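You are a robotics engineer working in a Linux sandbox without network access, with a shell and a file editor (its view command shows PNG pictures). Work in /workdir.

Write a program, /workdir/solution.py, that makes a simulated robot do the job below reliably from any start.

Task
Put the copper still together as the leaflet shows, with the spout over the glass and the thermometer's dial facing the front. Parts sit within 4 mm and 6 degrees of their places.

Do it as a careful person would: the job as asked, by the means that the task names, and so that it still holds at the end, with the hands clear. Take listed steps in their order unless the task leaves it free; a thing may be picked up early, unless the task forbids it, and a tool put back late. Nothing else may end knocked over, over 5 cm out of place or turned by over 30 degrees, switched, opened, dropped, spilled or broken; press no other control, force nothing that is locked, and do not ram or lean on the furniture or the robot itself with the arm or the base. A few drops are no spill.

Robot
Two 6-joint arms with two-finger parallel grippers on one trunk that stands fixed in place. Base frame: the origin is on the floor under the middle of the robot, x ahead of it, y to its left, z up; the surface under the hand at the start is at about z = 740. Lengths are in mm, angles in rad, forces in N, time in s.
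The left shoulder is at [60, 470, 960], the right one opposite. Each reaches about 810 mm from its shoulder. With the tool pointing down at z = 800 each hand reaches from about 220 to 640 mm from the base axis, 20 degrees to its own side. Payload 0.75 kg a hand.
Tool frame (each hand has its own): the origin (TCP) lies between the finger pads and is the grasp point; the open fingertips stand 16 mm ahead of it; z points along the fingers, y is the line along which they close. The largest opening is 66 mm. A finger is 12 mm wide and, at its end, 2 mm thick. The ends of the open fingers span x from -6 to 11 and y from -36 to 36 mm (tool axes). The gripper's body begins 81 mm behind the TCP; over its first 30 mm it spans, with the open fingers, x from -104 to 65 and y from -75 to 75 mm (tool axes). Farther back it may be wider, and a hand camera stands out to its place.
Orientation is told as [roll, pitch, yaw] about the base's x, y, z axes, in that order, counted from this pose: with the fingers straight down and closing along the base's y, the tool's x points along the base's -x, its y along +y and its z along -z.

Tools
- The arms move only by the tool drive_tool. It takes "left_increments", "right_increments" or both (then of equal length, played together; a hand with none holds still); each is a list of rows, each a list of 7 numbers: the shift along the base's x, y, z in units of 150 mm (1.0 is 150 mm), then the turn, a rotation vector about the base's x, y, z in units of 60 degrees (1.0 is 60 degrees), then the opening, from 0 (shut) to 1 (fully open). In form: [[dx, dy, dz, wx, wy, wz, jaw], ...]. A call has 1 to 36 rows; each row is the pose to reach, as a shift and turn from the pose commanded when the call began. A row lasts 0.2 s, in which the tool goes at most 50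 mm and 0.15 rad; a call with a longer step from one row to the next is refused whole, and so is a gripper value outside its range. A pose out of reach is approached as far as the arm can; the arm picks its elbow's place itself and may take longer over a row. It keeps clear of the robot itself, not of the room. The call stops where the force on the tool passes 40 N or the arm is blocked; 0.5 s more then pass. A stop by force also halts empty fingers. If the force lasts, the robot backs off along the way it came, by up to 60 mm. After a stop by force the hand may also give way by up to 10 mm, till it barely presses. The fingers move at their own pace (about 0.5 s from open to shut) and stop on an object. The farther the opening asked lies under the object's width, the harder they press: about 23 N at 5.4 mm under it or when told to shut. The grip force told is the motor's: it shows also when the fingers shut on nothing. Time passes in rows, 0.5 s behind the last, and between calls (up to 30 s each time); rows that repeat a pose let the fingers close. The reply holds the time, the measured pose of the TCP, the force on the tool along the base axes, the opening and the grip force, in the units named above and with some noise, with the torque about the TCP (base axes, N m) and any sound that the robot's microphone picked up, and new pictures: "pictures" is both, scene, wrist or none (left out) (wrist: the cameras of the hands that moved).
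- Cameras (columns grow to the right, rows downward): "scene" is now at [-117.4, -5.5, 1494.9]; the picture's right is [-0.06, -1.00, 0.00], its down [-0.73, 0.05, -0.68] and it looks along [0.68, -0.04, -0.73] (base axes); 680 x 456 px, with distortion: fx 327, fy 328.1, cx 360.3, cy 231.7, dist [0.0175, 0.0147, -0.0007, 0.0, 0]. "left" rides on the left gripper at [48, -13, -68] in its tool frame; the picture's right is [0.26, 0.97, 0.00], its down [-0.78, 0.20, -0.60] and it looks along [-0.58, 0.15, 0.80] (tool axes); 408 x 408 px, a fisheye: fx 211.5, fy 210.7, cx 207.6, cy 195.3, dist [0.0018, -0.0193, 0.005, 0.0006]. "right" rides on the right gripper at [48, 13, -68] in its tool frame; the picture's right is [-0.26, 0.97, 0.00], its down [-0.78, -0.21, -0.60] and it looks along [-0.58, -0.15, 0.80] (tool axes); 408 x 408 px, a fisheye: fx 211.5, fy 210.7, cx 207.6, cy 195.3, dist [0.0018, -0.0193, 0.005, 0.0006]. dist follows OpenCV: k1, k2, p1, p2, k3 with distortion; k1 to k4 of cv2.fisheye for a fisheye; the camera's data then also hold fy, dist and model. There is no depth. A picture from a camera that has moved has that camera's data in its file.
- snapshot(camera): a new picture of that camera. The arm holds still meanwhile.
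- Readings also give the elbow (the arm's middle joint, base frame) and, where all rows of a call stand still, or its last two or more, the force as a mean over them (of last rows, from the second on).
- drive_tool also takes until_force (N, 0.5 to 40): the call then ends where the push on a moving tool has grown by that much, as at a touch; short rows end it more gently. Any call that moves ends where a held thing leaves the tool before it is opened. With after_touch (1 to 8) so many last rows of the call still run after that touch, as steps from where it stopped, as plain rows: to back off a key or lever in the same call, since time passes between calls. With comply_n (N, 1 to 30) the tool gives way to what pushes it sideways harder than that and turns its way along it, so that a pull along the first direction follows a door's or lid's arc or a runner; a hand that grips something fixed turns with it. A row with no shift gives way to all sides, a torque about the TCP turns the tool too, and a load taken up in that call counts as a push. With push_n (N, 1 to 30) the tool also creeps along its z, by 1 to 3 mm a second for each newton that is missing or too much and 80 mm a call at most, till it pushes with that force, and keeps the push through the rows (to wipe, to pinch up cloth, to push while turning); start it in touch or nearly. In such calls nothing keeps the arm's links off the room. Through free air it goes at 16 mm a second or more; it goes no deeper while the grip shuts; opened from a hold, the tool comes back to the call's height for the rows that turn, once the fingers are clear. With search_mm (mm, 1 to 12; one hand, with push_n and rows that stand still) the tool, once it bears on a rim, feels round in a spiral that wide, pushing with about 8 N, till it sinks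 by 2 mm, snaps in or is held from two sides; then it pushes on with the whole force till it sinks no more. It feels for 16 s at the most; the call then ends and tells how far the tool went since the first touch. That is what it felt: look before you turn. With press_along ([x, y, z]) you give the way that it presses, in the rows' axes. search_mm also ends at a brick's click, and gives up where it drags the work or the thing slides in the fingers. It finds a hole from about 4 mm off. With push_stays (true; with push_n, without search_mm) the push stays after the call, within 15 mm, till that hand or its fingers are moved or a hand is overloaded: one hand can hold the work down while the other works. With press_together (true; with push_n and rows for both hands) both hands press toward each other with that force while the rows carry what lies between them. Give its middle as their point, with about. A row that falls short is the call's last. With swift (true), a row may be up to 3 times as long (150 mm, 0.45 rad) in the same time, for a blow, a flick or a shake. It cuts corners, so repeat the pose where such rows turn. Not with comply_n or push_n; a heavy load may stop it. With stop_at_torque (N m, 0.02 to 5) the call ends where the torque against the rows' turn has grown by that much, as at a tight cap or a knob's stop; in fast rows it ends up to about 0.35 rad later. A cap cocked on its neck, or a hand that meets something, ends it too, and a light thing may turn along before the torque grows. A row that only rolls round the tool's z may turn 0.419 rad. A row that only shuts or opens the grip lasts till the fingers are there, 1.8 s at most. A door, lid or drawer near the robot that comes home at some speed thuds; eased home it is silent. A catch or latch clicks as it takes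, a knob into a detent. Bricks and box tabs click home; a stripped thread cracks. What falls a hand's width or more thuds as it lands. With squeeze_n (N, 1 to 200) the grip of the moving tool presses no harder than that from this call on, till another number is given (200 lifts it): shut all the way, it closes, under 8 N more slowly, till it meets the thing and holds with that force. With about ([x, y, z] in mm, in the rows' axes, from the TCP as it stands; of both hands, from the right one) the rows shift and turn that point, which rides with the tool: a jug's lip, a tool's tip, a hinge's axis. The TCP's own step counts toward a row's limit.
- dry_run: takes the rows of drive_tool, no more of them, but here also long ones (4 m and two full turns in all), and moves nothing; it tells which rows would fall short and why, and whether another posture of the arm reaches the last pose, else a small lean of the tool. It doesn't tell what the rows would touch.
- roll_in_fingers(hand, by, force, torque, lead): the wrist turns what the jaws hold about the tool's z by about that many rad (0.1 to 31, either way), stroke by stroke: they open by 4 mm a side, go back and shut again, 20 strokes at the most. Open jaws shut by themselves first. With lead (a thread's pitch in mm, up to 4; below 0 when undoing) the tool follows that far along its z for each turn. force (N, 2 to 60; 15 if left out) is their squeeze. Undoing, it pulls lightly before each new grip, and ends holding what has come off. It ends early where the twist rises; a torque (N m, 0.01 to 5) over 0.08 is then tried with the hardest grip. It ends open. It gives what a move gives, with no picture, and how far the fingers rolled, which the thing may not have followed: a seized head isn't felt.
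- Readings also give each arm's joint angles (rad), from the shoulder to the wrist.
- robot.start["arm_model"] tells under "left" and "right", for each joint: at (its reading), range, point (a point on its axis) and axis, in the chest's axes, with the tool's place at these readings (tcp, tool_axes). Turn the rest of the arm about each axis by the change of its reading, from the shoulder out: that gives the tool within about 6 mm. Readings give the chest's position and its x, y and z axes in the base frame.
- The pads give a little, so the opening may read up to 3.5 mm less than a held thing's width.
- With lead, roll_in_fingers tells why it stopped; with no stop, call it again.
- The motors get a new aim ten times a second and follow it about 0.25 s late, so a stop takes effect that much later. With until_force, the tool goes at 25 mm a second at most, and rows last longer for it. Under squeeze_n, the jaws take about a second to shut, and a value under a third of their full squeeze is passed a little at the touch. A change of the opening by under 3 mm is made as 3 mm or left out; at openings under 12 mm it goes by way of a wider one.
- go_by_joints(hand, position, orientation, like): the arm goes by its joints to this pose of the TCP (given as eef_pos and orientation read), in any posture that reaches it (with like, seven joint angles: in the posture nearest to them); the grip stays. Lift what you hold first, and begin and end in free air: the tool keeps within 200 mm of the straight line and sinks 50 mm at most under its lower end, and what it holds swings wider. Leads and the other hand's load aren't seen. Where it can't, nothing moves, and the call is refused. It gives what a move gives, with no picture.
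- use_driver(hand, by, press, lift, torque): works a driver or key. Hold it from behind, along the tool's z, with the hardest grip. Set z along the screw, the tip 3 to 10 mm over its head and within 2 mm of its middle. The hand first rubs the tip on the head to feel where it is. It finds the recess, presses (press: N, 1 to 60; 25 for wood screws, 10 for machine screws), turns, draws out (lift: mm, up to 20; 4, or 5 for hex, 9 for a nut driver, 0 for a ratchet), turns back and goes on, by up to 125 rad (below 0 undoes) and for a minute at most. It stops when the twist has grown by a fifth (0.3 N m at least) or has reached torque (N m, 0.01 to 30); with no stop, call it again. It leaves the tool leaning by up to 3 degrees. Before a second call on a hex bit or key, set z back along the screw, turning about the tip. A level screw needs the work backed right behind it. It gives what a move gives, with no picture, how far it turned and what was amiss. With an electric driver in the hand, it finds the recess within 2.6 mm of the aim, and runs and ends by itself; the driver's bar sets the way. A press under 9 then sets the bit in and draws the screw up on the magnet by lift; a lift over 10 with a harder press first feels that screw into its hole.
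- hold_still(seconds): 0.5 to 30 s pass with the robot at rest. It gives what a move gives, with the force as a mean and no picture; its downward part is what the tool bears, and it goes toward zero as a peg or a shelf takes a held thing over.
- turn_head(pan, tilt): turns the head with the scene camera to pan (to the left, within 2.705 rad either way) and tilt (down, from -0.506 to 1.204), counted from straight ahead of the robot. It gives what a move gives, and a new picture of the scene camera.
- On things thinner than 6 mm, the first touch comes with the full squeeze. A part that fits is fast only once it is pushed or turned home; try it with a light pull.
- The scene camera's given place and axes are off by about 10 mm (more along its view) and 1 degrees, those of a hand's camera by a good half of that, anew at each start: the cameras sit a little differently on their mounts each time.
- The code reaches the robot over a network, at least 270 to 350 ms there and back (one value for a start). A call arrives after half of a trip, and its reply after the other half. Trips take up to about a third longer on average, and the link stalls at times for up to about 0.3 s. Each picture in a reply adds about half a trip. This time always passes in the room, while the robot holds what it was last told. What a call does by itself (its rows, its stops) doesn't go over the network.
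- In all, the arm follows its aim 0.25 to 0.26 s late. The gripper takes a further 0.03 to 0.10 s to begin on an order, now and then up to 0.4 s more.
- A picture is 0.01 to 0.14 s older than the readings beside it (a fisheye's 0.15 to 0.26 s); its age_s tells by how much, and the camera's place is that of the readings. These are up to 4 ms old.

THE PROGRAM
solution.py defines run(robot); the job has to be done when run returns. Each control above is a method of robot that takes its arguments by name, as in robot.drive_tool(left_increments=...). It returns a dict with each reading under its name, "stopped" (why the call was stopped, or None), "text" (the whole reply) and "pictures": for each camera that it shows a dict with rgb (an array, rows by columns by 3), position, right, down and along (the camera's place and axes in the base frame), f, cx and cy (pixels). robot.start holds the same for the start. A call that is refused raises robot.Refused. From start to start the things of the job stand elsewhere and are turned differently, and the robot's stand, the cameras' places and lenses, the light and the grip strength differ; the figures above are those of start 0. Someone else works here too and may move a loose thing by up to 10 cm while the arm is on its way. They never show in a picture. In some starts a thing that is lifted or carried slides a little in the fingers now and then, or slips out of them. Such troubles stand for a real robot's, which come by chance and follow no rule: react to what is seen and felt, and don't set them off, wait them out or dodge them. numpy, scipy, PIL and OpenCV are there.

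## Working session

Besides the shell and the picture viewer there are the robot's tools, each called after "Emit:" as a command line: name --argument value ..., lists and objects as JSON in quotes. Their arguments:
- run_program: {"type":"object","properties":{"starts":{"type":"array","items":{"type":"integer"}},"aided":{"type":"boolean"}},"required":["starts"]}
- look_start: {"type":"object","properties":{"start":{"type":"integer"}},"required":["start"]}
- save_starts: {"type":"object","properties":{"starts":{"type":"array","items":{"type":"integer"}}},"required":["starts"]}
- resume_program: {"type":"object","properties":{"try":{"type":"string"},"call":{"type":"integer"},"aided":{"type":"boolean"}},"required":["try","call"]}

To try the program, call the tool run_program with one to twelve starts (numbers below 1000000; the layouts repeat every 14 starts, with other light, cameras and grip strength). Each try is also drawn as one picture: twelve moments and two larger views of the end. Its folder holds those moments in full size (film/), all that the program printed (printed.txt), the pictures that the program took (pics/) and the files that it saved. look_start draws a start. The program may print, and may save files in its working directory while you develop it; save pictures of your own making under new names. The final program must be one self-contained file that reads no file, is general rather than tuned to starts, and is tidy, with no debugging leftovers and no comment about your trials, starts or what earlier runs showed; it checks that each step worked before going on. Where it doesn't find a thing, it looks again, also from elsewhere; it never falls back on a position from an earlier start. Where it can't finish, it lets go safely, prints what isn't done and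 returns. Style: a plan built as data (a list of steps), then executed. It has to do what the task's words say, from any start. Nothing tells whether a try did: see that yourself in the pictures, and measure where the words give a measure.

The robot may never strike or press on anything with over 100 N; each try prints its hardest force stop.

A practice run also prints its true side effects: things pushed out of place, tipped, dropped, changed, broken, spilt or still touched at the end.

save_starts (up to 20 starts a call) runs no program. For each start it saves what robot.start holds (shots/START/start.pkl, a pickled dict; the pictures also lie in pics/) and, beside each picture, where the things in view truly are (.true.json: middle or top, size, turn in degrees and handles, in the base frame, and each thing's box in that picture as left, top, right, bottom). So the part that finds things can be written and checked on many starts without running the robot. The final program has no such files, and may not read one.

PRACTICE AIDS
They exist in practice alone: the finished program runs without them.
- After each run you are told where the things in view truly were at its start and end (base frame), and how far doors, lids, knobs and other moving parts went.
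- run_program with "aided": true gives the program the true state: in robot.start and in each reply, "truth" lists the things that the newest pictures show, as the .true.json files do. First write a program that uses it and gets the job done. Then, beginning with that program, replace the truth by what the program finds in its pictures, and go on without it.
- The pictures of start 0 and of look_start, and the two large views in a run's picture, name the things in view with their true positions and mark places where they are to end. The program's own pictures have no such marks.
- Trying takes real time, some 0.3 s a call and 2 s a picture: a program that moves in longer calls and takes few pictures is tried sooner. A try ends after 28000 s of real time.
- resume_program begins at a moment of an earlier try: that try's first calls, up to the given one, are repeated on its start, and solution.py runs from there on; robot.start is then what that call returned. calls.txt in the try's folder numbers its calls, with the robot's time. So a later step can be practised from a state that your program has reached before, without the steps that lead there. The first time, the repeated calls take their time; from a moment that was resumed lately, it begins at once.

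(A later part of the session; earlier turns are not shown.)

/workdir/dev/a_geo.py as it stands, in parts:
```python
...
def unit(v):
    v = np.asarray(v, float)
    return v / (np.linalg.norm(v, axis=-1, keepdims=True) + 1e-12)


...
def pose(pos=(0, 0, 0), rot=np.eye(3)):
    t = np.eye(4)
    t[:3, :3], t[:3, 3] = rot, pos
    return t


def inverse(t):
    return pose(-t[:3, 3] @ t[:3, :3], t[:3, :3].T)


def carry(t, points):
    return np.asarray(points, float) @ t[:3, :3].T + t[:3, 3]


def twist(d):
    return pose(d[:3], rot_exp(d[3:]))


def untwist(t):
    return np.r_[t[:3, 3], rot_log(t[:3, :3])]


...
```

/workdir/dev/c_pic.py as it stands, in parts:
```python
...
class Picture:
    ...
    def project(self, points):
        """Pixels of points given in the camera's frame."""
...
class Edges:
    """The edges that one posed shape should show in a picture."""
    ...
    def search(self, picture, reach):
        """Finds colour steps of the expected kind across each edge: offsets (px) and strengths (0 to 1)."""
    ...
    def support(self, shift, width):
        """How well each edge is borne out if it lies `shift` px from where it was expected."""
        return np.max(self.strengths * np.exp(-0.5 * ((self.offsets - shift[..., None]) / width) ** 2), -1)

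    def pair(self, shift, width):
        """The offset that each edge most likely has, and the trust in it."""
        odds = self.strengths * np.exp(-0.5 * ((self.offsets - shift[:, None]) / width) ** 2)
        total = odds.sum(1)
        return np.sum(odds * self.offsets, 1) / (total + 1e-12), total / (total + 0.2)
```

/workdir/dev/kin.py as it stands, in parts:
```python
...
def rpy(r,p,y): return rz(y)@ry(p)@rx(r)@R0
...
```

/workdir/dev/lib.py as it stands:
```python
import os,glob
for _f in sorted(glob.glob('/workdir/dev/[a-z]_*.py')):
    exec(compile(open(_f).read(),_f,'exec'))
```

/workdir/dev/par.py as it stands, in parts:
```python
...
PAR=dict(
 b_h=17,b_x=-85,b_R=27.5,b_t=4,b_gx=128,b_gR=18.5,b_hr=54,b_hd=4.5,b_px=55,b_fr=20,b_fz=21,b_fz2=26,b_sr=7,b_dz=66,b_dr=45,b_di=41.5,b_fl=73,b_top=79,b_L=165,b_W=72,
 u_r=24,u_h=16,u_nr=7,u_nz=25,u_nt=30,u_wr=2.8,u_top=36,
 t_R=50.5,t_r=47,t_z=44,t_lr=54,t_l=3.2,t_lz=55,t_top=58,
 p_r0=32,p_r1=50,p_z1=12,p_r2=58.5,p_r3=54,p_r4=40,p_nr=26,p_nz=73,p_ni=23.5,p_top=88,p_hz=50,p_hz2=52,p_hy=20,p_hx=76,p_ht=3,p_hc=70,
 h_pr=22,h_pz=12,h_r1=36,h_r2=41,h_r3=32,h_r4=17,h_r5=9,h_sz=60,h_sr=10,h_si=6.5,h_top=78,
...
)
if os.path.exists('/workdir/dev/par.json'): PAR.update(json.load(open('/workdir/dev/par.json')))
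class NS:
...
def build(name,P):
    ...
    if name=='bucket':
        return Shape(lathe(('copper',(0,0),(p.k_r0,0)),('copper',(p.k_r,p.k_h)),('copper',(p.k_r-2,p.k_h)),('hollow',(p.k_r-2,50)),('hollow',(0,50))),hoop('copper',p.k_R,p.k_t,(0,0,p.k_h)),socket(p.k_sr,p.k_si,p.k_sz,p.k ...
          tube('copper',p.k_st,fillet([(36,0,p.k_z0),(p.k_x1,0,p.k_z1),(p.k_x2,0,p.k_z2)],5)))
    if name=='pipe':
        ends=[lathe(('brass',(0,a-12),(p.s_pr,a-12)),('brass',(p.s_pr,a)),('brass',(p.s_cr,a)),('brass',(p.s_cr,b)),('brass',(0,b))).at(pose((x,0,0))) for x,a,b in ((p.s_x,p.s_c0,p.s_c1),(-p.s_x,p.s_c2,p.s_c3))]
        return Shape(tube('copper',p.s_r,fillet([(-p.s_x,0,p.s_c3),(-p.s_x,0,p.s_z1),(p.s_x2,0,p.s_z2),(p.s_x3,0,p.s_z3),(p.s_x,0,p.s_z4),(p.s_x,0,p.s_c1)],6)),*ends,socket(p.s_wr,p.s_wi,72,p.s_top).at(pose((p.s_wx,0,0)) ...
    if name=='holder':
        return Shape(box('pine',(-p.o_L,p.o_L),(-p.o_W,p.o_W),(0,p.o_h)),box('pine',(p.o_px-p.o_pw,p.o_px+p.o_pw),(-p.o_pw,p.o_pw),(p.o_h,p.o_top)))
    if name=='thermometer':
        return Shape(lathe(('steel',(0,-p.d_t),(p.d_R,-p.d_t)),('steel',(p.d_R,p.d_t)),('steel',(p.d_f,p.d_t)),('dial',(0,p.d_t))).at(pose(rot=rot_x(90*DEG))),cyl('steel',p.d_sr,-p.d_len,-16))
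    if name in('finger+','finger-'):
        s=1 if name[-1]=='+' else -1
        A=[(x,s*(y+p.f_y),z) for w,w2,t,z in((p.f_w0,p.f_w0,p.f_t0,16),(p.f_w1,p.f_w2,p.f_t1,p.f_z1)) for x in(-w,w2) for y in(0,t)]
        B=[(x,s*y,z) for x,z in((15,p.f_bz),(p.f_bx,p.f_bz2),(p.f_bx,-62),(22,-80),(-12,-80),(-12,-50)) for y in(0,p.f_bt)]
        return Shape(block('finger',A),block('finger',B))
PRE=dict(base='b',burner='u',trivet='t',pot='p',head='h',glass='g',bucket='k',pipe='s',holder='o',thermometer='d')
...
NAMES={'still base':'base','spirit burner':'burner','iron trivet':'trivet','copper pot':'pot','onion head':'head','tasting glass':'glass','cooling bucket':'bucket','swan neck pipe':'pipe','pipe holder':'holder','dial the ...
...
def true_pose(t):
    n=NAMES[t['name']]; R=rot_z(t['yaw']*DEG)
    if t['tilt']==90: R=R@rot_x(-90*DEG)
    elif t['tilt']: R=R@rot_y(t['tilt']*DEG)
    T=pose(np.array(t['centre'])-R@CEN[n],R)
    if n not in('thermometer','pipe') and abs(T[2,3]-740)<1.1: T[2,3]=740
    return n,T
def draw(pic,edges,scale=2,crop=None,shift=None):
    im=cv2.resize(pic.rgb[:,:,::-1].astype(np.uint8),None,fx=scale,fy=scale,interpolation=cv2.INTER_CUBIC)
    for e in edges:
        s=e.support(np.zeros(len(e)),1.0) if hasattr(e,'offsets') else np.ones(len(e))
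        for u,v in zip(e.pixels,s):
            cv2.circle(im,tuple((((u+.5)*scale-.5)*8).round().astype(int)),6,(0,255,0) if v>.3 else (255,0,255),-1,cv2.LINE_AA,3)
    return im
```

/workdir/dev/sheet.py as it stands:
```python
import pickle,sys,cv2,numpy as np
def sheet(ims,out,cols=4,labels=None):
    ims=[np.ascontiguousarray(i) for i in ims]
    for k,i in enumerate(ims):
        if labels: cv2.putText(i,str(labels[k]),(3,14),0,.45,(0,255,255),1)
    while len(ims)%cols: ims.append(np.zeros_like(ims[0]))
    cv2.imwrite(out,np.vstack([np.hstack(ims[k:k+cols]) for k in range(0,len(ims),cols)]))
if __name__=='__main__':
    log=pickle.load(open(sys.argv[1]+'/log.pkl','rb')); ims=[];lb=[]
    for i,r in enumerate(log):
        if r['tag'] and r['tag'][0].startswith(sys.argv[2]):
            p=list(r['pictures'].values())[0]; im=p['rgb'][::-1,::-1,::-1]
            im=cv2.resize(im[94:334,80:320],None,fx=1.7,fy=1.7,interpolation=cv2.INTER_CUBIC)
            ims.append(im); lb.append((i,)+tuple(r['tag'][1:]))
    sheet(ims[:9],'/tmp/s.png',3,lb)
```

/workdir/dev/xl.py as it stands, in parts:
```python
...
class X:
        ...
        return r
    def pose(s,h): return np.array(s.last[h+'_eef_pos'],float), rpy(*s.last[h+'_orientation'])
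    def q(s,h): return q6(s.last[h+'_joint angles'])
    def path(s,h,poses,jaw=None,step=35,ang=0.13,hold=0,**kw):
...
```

View /tmp/s1.png

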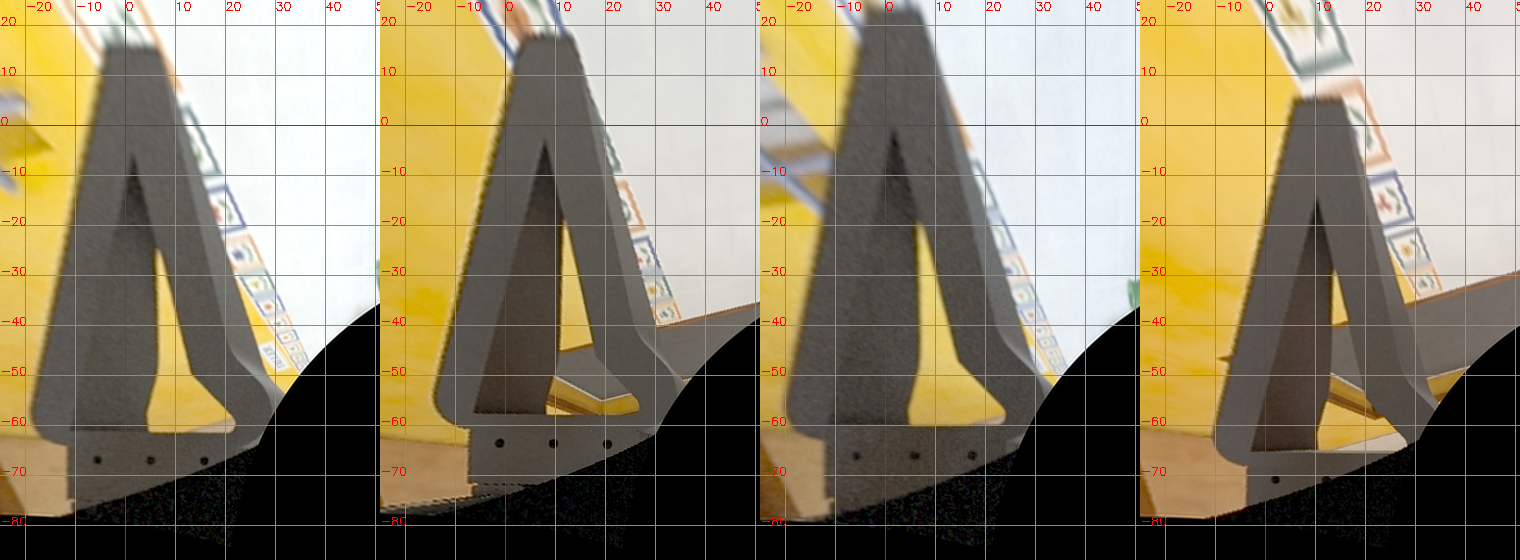

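```bash
cd /workdir/dev
cat > cal.py <<'E'
from par import *
import pickle,time,sys
from sheet import sheet
from kin import rpy
import scipy.sparse as sp
from scipy.sparse.linalg import spsolve
np.set_printoptions(precision=2,suppress=True,linewidth=200)
def jac(e,T):
    return np.c_[e.pull@T[:3,:3],np.cross(e.points-T[:3,3],e.pull)@T[:3,:3]]
class Shot: pass
def load(run,only=None):
    log=pickle.load(open(f'../runs/{run}/log.pkl','rb')); T={}; out=[]
    for r in log[::-1]:
        for t in r.get('truth',[]):
            if t['name'] in NAMES: n,P=true_pose(t); T[n]=P
    for i,r in enumerate(log):
        for h,d in r.get('pictures',{}).items():
            if h=='scene': continue
            s=Shot(); s.id=(run,i,h); s.pic=Picture(d); s.pic.rgb=d['rgb'].astype(np.float32); s.h=h; s.tag=r['tag']; s.run=run; s.T=T
            s.tool=pose(r[h+'_eef_pos'],rpy(*r[h+'_orientation'])); s.w=r[h+'_width']; s.q=r[h+'_joint angles']; s.cam=s.pic.told.copy(); s.cmd=r['cmd'].get(h)
            out.append(s)
    return out
def nominal(h):
    s=1 if h=='left' else -1
    z=unit([-.5768,.1524*s,.8025]); x=unit([.2555*s,.9668,0]); x=unit(x-z*(x@z))
    return pose((47.4,-12.7*s,-67.6),np.c_[x,np.cross(z,x),z])
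def bodies(s,S,M):
    tool=s.cam@inverse(M[s.run,s.h])
    B={n:(S[n],s.T[n]) for n in s.T}
    B['finger+']=(S['finger+'],tool@pose((0,s.w/2,0))); B['finger-']=(S['finger-'],tool@pose((0,-s.w/2,0)))
    return B
def edges(s,S,M,names,reach):
    B=bodies(s,S,M); E={}
    for n in names:
        if n not in B: continue
        if np.linalg.norm(B[n][1][:3,3]-s.cam[:3,3])>650: continue
        e=Edges(s.pic,s.cam,*B[n],list(B.values()))
        if len(e)>5: e.search(s.pic,reach); e.T=B[n][1]; E[n]=e
    return E
def em(EJ,H0,g0,widths,x=None):
    x=np.zeros(len(H0)) if x is None else x
    for w in widths:
        H=H0.copy();g=g0.copy()
        for e,J in EJ:
            o,t=e.pair(J@x,w); t=t/(.5+w*w)/4
            H+=J.T@(J*t[:,None]); g+=J.T@(t*o)
        x=np.linalg.solve(H,g)
    return x
def fit_mount(shots,S,M,key,reaches=(22,12,6,4)):
    for reach in reaches:
        EJ=[]
        for s in shots:
            for n,e in edges(s,S,M,['finger+','finger-'],reach).items(): EJ.append((e,-jac(e,s.cam)))
        H0=np.diag(1/np.array([4,4,4,.01,.01,.01])**2); d=untwist(inverse(nominal(key[1]))@M[key])
        M[key]=M[key]@twist(em(EJ,H0,-H0@d,np.geomspace(reach*.5,max(1,reach*.15),8)))
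def fit_cam(s,S,M,reaches=(24,12,6,4)):
    for k,reach in enumerate(reaches):
        E=edges(s,S,M,list(s.T),reach); EJ=[(e,-jac(e,s.cam)) for e in E.values()]
        H0=np.diag(1/np.array([10,10,10,.05,.05,.05])**2); d=untwist(inverse(s.pic.told)@s.cam); x=None; w0=reach*.4
        if reach>20 and EJ:
            G=np.zeros((21*21,6)); G[:,3:5]=np.array(list(itertools.product(np.linspace(-.1,.1,21),repeat=2)))
            x=G[np.argmax(sum(e.support(G@J.T,3).sum(-1) for e,J in EJ))]; w0=5
        s.cam=s.cam@twist(em(EJ,H0,-H0@d,np.geomspace(w0,max(1,reach*.1),8),x))
def shape_jac(e,S0,S1):
    a,b,t=e.trace
    if S0.points.shape!=S1.points.shape or S0.creases.shape!=S1.creases.shape: return np.zeros(len(e))
    d=S1.points-S0.points; d=np.r_[d[a]*(1-t)+d[b]*t,S1.creases[:,0]-S0.creases[:,0]][e.keep]
    d[np.abs(d).max(1)>.01]=0
    return np.sum((d@e.T[:3,:3].T)*e.pull,1)/1e-4
def joint(shots,M,P,fixed,widths,reach,only=None,verbose=True,psig=3):
    S={n:build(n,P) for n in PRE}; free=[k for k in P if k not in fixed and (only is None or k[0] in only)]
    dS={(n,k):build(n,{**P,k:P[k]+1e-4}) for n in PRE for k in free if k[0]==PRE[n]}
    idx={k:i for i,k in enumerate(free)}; n=len(free); sig=[psig]*n; d=[0]*n
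    for key in M: idx[key]=n;n+=6;sig+=[3,3,3,.006,.006,.006];d+=list(untwist(inverse(nominal(key[1]))@M[key]))
    for s in shots:
        idx[s.id]=n;n+=6;sig+=[10,10,10,.05,.05,.05];d+=list(untwist(inverse(s.pic.told)@s.cam))
        for o in s.T:
            if (s.run,o) not in idx: idx[s.run,o]=n;n+=6;sig+=[.3,.3,.3 if o in('pipe','thermometer') else .01,1e-4,1e-4,.005];d+=[0]*6
    items=[]
    for s in shots:
        s.E=edges(s,S,M,[n for n in PRE if only is None or PRE[n] in only],reach)
        for o,e in s.E.items():
            ks=[k for k in free if k[0]==PRE[o]]; cols=[idx[k] for k in ks]; J=[shape_jac(e,S[o],dS[o,k])[:,None] for k in ks]
            if PRE[o]=='f': cols+=range(idx[s.run,s.h],idx[s.run,s.h]+6); J.append(-jac(e,s.cam))
            else: cols+=[*range(idx[s.id],idx[s.id]+6),*range(idx[s.run,o],idx[s.run,o]+6)]; J+=[-jac(e,s.cam),jac(e,e.T)]
            wt=1 if PRE[o]!='f' or s.tag is None or s.tag[0]=='jaw' else .05
            items.append((e,np.array(cols),np.hstack(J),wt,o))
    x=np.zeros(n);W=1/np.array(sig)**2
    for w in widths:
        H=np.diag(W);g=-W*np.array(d)
        for e,c,J,wt,o in items:
            off,t=e.pair(J@x[c],w); t=t*wt/(.5+w*w)/4
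            H[np.ix_(c,c)]+=J.T@(J*t[:,None]); g[c]+=J.T@(t*off)
        x=np.linalg.solve(H,g)
    for k in free: P[k]=round(P[k]+x[idx[k]],3)
    for key in M: M[key]=M[key]@twist(x[idx[key]:idx[key]+6])
    for s in shots: s.cam=s.cam@twist(x[idx[s.id]:idx[s.id]+6])
    for run,T in {s.run:s.T for s in shots}.items():
        for o in T: T[o]=T[o]@twist(x[idx[run,o]:idx[run,o]+6])
    if verbose: print({o:round(float(np.mean(np.concatenate([e.support(J@x[c],1.) for e,c,J,wt,oo in items if oo==o]))),2) for o in sorted({i[4] for i in items})})
def show(shots,ids,M,P,out,half=110,scale=2,cols=3):
    S={n:build(n,P) for n in PRE}; ims=[]
    for s in shots:
        if s.id[1] in ids:
            im=draw(s.pic,edges(s,S,M,list(PRE),4).values(),scale)[::-1,::-1]
            ims.append(im[max(0,(214-half))*scale:(214+half)*scale,(200-half)*scale:(200+half)*scale])
    sheet(ims,out,cols)
def save(shots,M,P):
    json.dump(P,open('par.json','w'))
    old=pickle.load(open('cal.pkl','rb')) if os.path.exists('cal.pkl') else ({},{},{})
    old[0].update({s.id:s.cam for s in shots}); old[1].update(M); old[2].update({s.run:s.T for s in shots})
    pickle.dump(old,open('cal.pkl','wb'))
def restore(shots):
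    C,M,T=pickle.load(open('cal.pkl','rb')) if os.path.exists('cal.pkl') else ({},{},{})
    for s in shots: s.cam=C.get(s.id,s.cam); s.T=T.get(s.run,s.T)
    return {(s.run,s.h):M.get((s.run,s.h),nominal(s.h)) for s in shots}
def pp(P):
    for pre in dict.fromkeys(PRE.values()): print(' '.join(f'{k}={v:.1f}' for k,v in P.items() if k[0]==pre))
E
cat > t1.py <<'E'
from cal import *
shots=load('004_start5'); M=restore(shots); S={n:build(n,PAR) for n in PRE}
t=time.time()
for key in M: fit_mount([s for s in shots if s.h==key[1]][:4],S,M,key); print(untwist(inverse(nominal(key[1]))@M[key]))
print(time.time()-t)
for s in shots: fit_cam(s,S,M)
print(time.time()-t)
save(shots,M,PAR)
show(shots,(9,40,96,120,172,224),M,PAR,'/tmp/s1.png',130)
E
export OPENBLAS_NUM_THREADS=1; python3 t1.py
```

```text
[-2.04  4.88  6.82  0.04  0.02 -0.01]
[ 4.74  7.82  4.54  0.03 -0.    0.  ]
0.34679126739501953
18.529301404953003
```

View /tmp/s1.png

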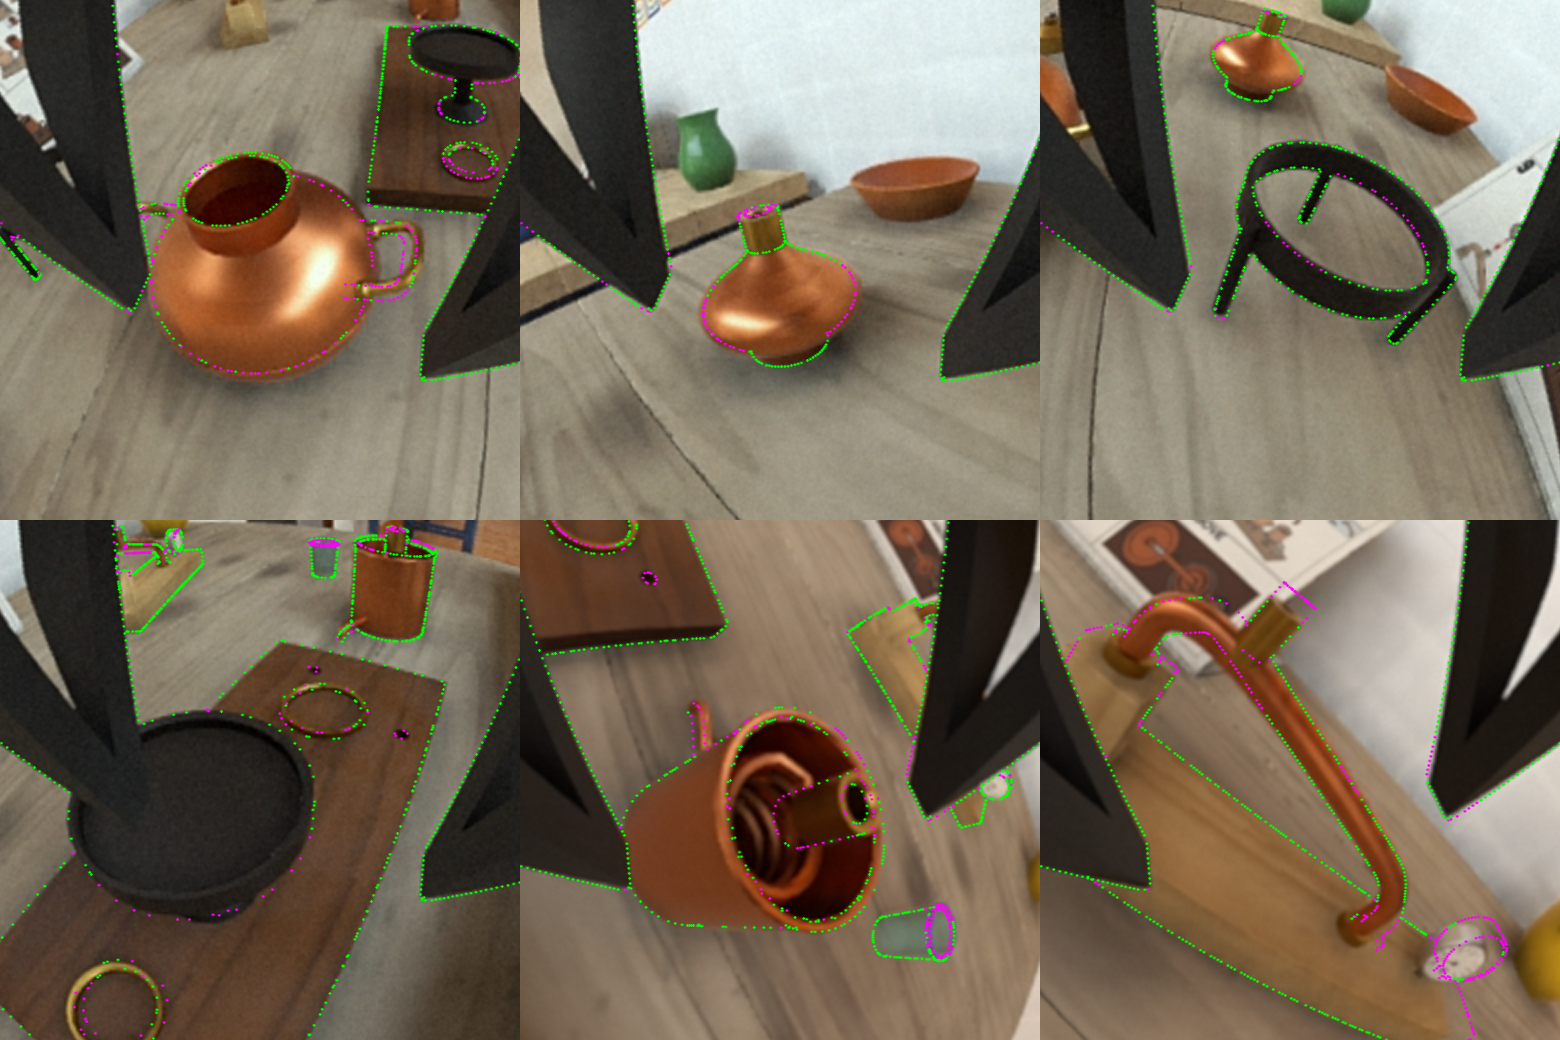

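```bash
cd /workdir/dev; cat > t2.py <<'E'
from cal import *
shots=load('004_start5'); M=restore(shots); P=dict(PAR)
fixed='b_L b_W o_L o_W f_w0 f_y f_bz f_bx f_bz2 f_bt f_z1 d_len s_pr s_c0 s_c2'.split()
for reach,ws in ((10,(4,3,2.5,2)),(8,(3,2.5,2,1.5)),(6,(2.5,2,1.5)),(6,(2,1.5,1.2)),(4,(1.5,1.2,1)),(4,(1.2,1,.8)),(4,(1,.8,.8))):
    joint(shots,M,P,fixed,ws,reach)
    if reach==6:
        S={n:build(n,P) for n in PRE}
        for s in shots: fit_cam(s,S,M,(8,4))
pp(P); save(shots,M,P)
for key in M: print(untwist(inverse(nominal(key[1]))@M[key])*[1,1,1,57,57,57])
show(shots,(9,54,94,120,172,224),M,P,'/tmp/s1.png',130)
E
export OPENBLAS_NUM_THREADS=1; time python3 t2.py
```

```text
{'base': 0.61, 'bucket': 0.68, 'burner': 0.79, 'finger+': 0.73, 'finger-': 0.73, 'glass': 0.54, 'head': 0.73, 'holder': 0.75, 'pipe': 0.68, 'pot': 0.64, 'thermometer': 0.59, 'trivet': 0.84}
{'base': 0.63, 'bucket': 0.7, 'burner': 0.8, 'finger+': 0.7, 'finger-': 0.7, 'glass': 0.54, 'head': 0.76, 'holder': 0.77, 'pipe': 0.76, 'pot': 0.71, 'thermometer': 0.59, 'trivet': 0.88}
{'base': 0.63, 'bucket': 0.71, 'burner': 0.8, 'finger+': 0.74, 'finger-': 0.74, 'glass': 0.54, 'head': 0.75, 'holder': 0.77, 'pipe': 0.76, 'pot': 0.71, 'thermometer': 0.59, 'trivet': 0.88}
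{'base': 0.63, 'bucket': 0.72, 'burner': 0.8, 'finger+': 0.73, 'finger-': 0.73, 'glass': 0.55, 'head': 0.75, 'holder': 0.77, 'pipe': 0.77, 'pot': 0.72, 'thermometer': 0.61, 'trivet': 0.88}
{'base': 0.63, 'bucket': 0.71, 'burner': 0.81, 'finger+': 0.79, 'finger-': 0.78, 'glass': 0.55, 'head': 0.75, 'holder': 0.77, 'pipe': 0.77, 'pot': 0.73, 'thermometer': 0.63, 'trivet': 0.88}
{'base': 0.63, 'bucket': 0.72, 'burner': 0.8, 'finger+': 0.55, 'finger-': 0.53, 'glass': 0.55, 'head': 0.76, 'holder': 0.78, 'pipe': 0.77, 'pot': 0.73, 'thermometer': 0.63, 'trivet': 0.88}
{'base': 0.63, 'bucket': 0.74, 'burner': 0.8, 'finger+': 0.77, 'finger-': 0.74, 'glass': 0.54, 'head': 0.75, 'holder': 0.77, 'pipe': 0.78, 'pot': 0.73, 'thermometer': 0.63, 'trivet': 0.88}
b_h=15.7 b_x=-85.2 b_R=27.1 b_t=4.2 b_gx=131.2 b_gR=19.6 b_hr=53.1 b_hd=4.9 b_px=55.3 b_fr=23.9 b_fz=16.0 b_fz2=29.0 b_sr=7.3 b_dz=68.1 b_dr=44.9 b_di=43.3 b_fl=73.0 b_top=78.0 b_L=165.0 b_W=72.0
u_r=23.8 u_h=15.5 u_nr=7.2 u_nz=24.3 u_nt=28.2 u_wr=3.2 u_top=31.3
t_R=49.9 t_r=46.0 t_z=40.9 t_lr=53.1 t_l=3.5 t_lz=53.3 t_top=55.8
p_r0=37.5 p_r1=51.1 p_z1=4.3 p_r2=60.7 p_r3=56.6 p_r4=39.8 p_nr=23.3 p_nz=73.6 p_ni=23.3 p_top=86.6 p_hz=43.9 p_hz2=57.2 p_hy=18.4 p_hx=78.9 p_ht=2.8 p_hc=69.2
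h_pr=21.8 h_pz=16.2 h_r1=39.8 h_r2=43.7 h_r3=33.1 h_r4=17.1 h_r5=10.9 h_sz=58.7 h_sr=10.5 h_si=7.0 h_top=75.6
g_r0=14.8 g_r1=19.4 g_R=18.7 g_t=2.5 g_z=47.1
k_r0=39.1 k_r=39.3 k_h=82.2 k_R=38.4 k_t=2.9 k_sr=10.6 k_si=6.0 k_sz=81.9 k_top=103.0 k_st=3.2 k_z0=14.9 k_z1=15.4 k_x1=70.7 k_x2=77.9 k_z2=3.0
s_r=5.9 s_x=70.0 s_pr=5.0 s_c0=12.0 s_c1=17.1 s_c2=48.0 s_c3=53.5 s_cr=8.9 s_z1=71.1 s_x2=-43.5 s_z2=76.2 s_x3=53.8 s_z3=49.9 s_z4=36.8 s_wx=-40.1 s_wr=6.6 s_wi=2.2 s_top=94.2
o_h=23.2 o_L=117.5 o_W=32.0 o_px=-97.8 o_pw=15.9 o_top=59.1 o_tx=94.0
d_R=15.2 d_t=6.5 d_f=15.1 d_sr=6.1 d_len=34.0
f_w0=6.0 f_w1=18.9 f_t0=-0.7 f_t1=18.3 f_z1=-58.0 f_bz=-44.0 f_bx=28.0 f_bz2=-55.0 f_bt=26.0 f_y=0.0 f_w2=23.3
[-1.37  2.78  7.66  0.81  0.57  0.21]
[ 4.33  5.52  5.4   0.67 -0.04 -0.23]
real	0m55.114s
user	0m53.804s
sys	0m0.415s
```

View /tmp/s1.png

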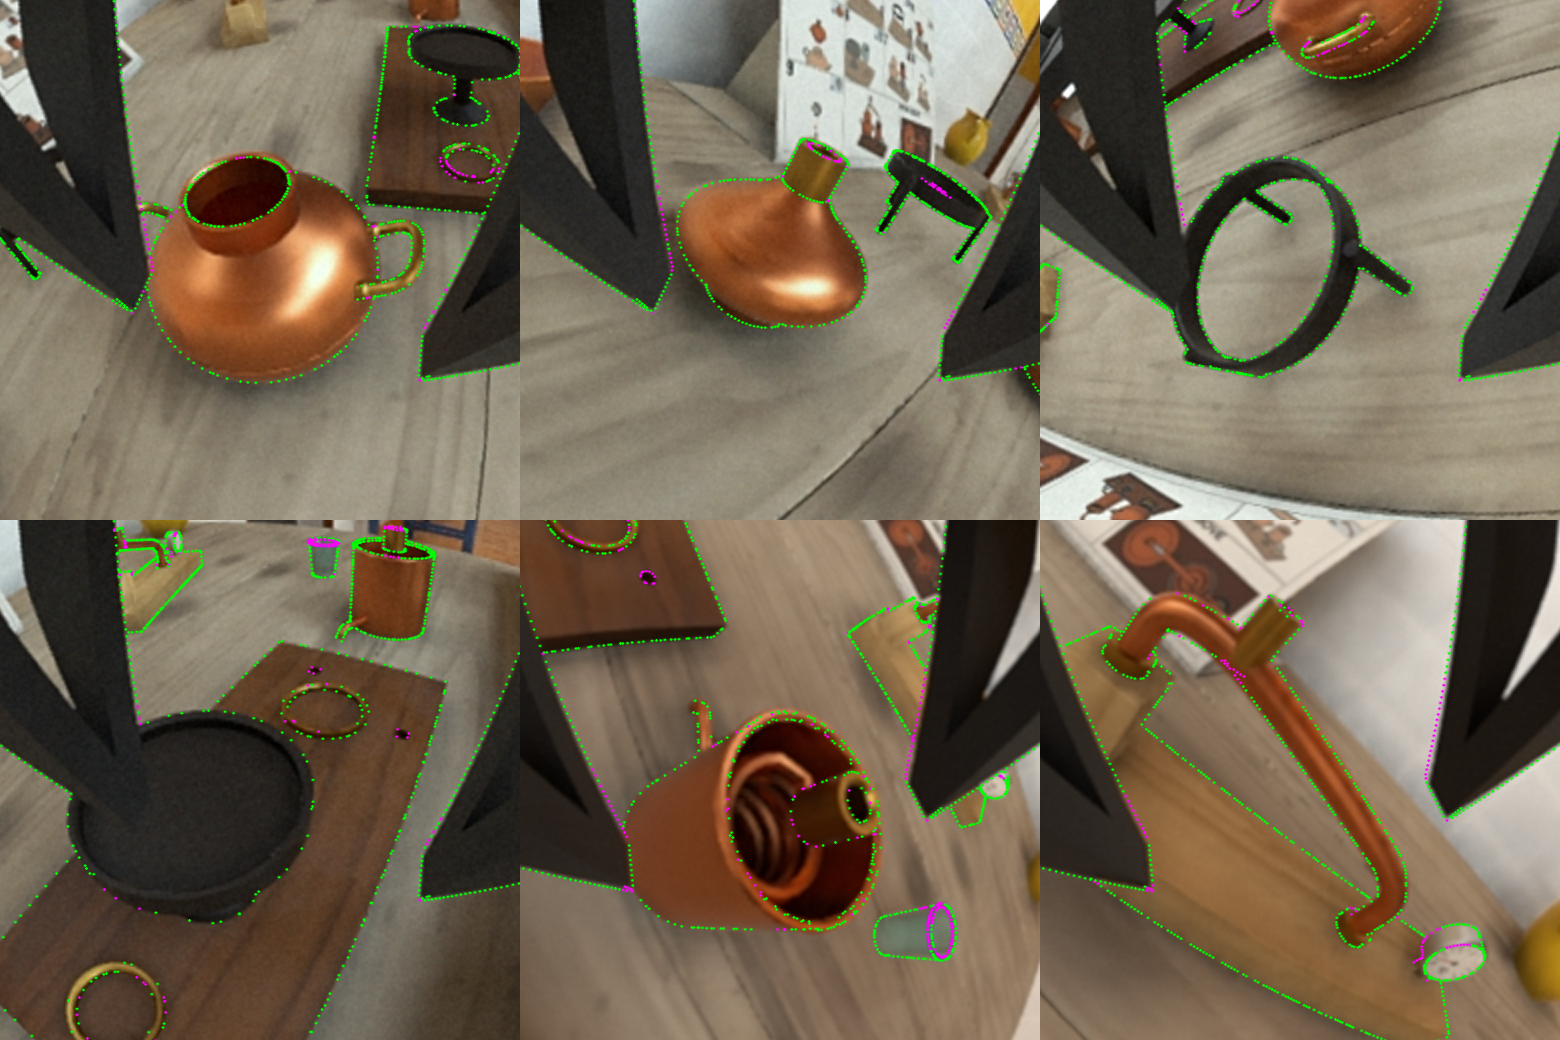

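```bash
cd /workdir/dev; cat >> cal.py <<'E'
def zoom(items,M,P,out,cols=4,size=380,over=True):
    """items: (shot, object, local point, half width in mm)"""
    S={n:build(n,P) for n in PRE}; ims=[]
    for s,o,pt,half in items:
        B=bodies(s,S,M); c=carry(B[o][1],pt); eye=s.cam[:3,3]; z=unit(c-eye); x=unit(np.cross(z,UP+[1e-3,0,0])); y=np.cross(z,x)
        a=(np.arange(size)-size/2)*2*half/size; G=c+a[None,:,None]*x+a[:,None,None]*y
        m=s.pic.project(carry(inverse(s.cam),G)).astype(np.float32)
        im=cv2.remap(s.pic.rgb[:,:,::-1],m,None,cv2.INTER_CUBIC); im=(np.clip(im/255,0,1)**.8*255).astype(np.uint8)
        if over:
          e=Edges(s.pic,s.cam,*B[o],list(B.values()),900)
          for p in e.points:
            d=p-eye; d=d/(d@z)*np.linalg.norm(c-eye); u=np.array([d@x,d@y])*size/2/half+size/2
            cv2.circle(im,tuple((u*8).round().astype(int)),7,(0,255,0),-1,cv2.LINE_AA,3)
        ims.append(im)
    sheet(ims,out,cols,[f'{i[0].id[1]} {i[1]} {i[3]}' for i in items])
E
cat > t2.py <<'E'
from cal import *
shots=load('004_start5'); M=restore(shots); P=dict(PAR)
FIX=dict(b_top=79,t_top=58,p_top=88,h_top=78,k_top=104,s_top=95,o_top=60,u_top=36,d_sr=2.5,d_R=17,f_t0=2)
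P.update(FIX,u_wr=2.5,u_nt=30,p_nr=26,t_z=43)
fixed='b_L b_W o_L o_W f_w0 f_y f_bz f_bx f_bz2 f_bt f_z1 d_len s_pr s_c0 s_c2'.split()+list(FIX)
for reach,ws in ((6,(2,1.5,1.2)),(4,(1.5,1.2,1)),(4,(1.2,1,.8)),(4,(1,.8,.8))):
    joint(shots,M,P,fixed,ws,reach)
pp(P); save(shots,M,P)
I={s.id[1]:s for s in shots}
zoom([(I[30],'pot',(0,0,44),80),(I[15],'pot',(0,0,44),80),(I[54],'head',(0,0,39),48),(I[44],'head',(0,0,70),22),(I[66],'burner',(0,0,18),30),(I[104],'trivet',(0,0,29),62),(I[130],'base',(55,0,45),55),(I[156],'base',(-85,0,16),65),
 (I[174],'bucket',(20,0,52),70),(I[170],'bucket',(0,0,100),25),(I[224],'pipe',(-50,0,70),35),(I[248],'thermometer',(0,0,-5),25)],M,P,'/tmp/s1.png')
E
export OPENBLAS_NUM_THREADS=1; time python3 t2.py
```

```text
{'base': 0.63, 'bucket': 0.72, 'burner': 0.76, 'finger+': 0.67, 'finger-': 0.67, 'glass': 0.54, 'head': 0.74, 'holder': 0.77, 'pipe': 0.77, 'pot': 0.71, 'thermometer': 0.58, 'trivet': 0.85}
{'base': 0.63, 'bucket': 0.73, 'burner': 0.78, 'finger+': 0.7, 'finger-': 0.69, 'glass': 0.54, 'head': 0.75, 'holder': 0.77, 'pipe': 0.78, 'pot': 0.71, 'thermometer': 0.57, 'trivet': 0.86}
{'base': 0.64, 'bucket': 0.74, 'burner': 0.78, 'finger+': 0.72, 'finger-': 0.69, 'glass': 0.54, 'head': 0.74, 'holder': 0.77, 'pipe': 0.78, 'pot': 0.71, 'thermometer': 0.57, 'trivet': 0.86}
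{'base': 0.64, 'bucket': 0.74, 'burner': 0.78, 'finger+': 0.72, 'finger-': 0.7, 'glass': 0.54, 'head': 0.75, 'holder': 0.77, 'pipe': 0.78, 'pot': 0.71, 'thermometer': 0.57, 'trivet': 0.86}
b_h=16.4 b_x=-85.2 b_R=27.2 b_t=4.2 b_gx=131.3 b_gR=19.7 b_hr=53.1 b_hd=4.9 b_px=55.2 b_fr=23.9 b_fz=16.8 b_fz2=29.7 b_sr=7.3 b_dz=68.7 b_dr=44.9 b_di=45.0 b_fl=77.5 b_top=79.0 b_L=165.0 b_W=72.0
u_r=23.8 u_h=16.4 u_nr=7.2 u_nz=24.8 u_nt=28.6 u_wr=2.8 u_top=36.0
t_R=49.9 t_r=46.3 t_z=42.4 t_lr=53.3 t_l=3.4 t_lz=55.1 t_top=58.0
p_r0=36.8 p_r1=52.7 p_z1=6.7 p_r2=61.0 p_r3=57.2 p_r4=42.4 p_nr=26.1 p_nz=70.2 p_ni=23.3 p_top=88.0 p_hz=44.8 p_hz2=58.4 p_hy=18.4 p_hx=79.0 p_ht=2.8 p_hc=69.5
h_pr=20.8 h_pz=18.4 h_r1=38.5 h_r2=44.0 h_r3=35.8 h_r4=19.0 h_r5=11.2 h_sz=60.1 h_sr=10.4 h_si=8.0 h_top=78.0
g_r0=15.0 g_r1=19.4 g_R=18.8 g_t=2.5 g_z=47.2
k_r0=39.1 k_r=39.3 k_h=82.3 k_R=38.8 k_t=3.5 k_sr=10.6 k_si=5.9 k_sz=82.2 k_top=104.0 k_st=3.3 k_z0=15.0 k_z1=15.5 k_x1=71.0 k_x2=78.1 k_z2=3.1
s_r=5.9 s_x=70.1 s_pr=5.0 s_c0=12.0 s_c1=17.4 s_c2=48.0 s_c3=53.9 s_cr=8.8 s_z1=71.6 s_x2=-43.1 s_z2=76.5 s_x3=53.0 s_z3=50.4 s_z4=37.4 s_wx=-39.9 s_wr=6.6 s_wi=2.2 s_top=95.0
o_h=23.6 o_L=117.5 o_W=32.0 o_px=-97.9 o_pw=15.9 o_top=60.0 o_tx=94.0
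d_R=17.0 d_t=5.8 d_f=15.2 d_sr=2.5 d_len=34.0
f_w0=6.0 f_w1=17.0 f_t0=2.0 f_t1=18.3 f_z1=-58.0 f_bz=-44.0 f_bx=28.0 f_bz2=-55.0 f_bt=26.0 f_y=0.0 f_w2=25.0
real	0m21.228s
user	0m20.608s
sys	0m0.389s
```

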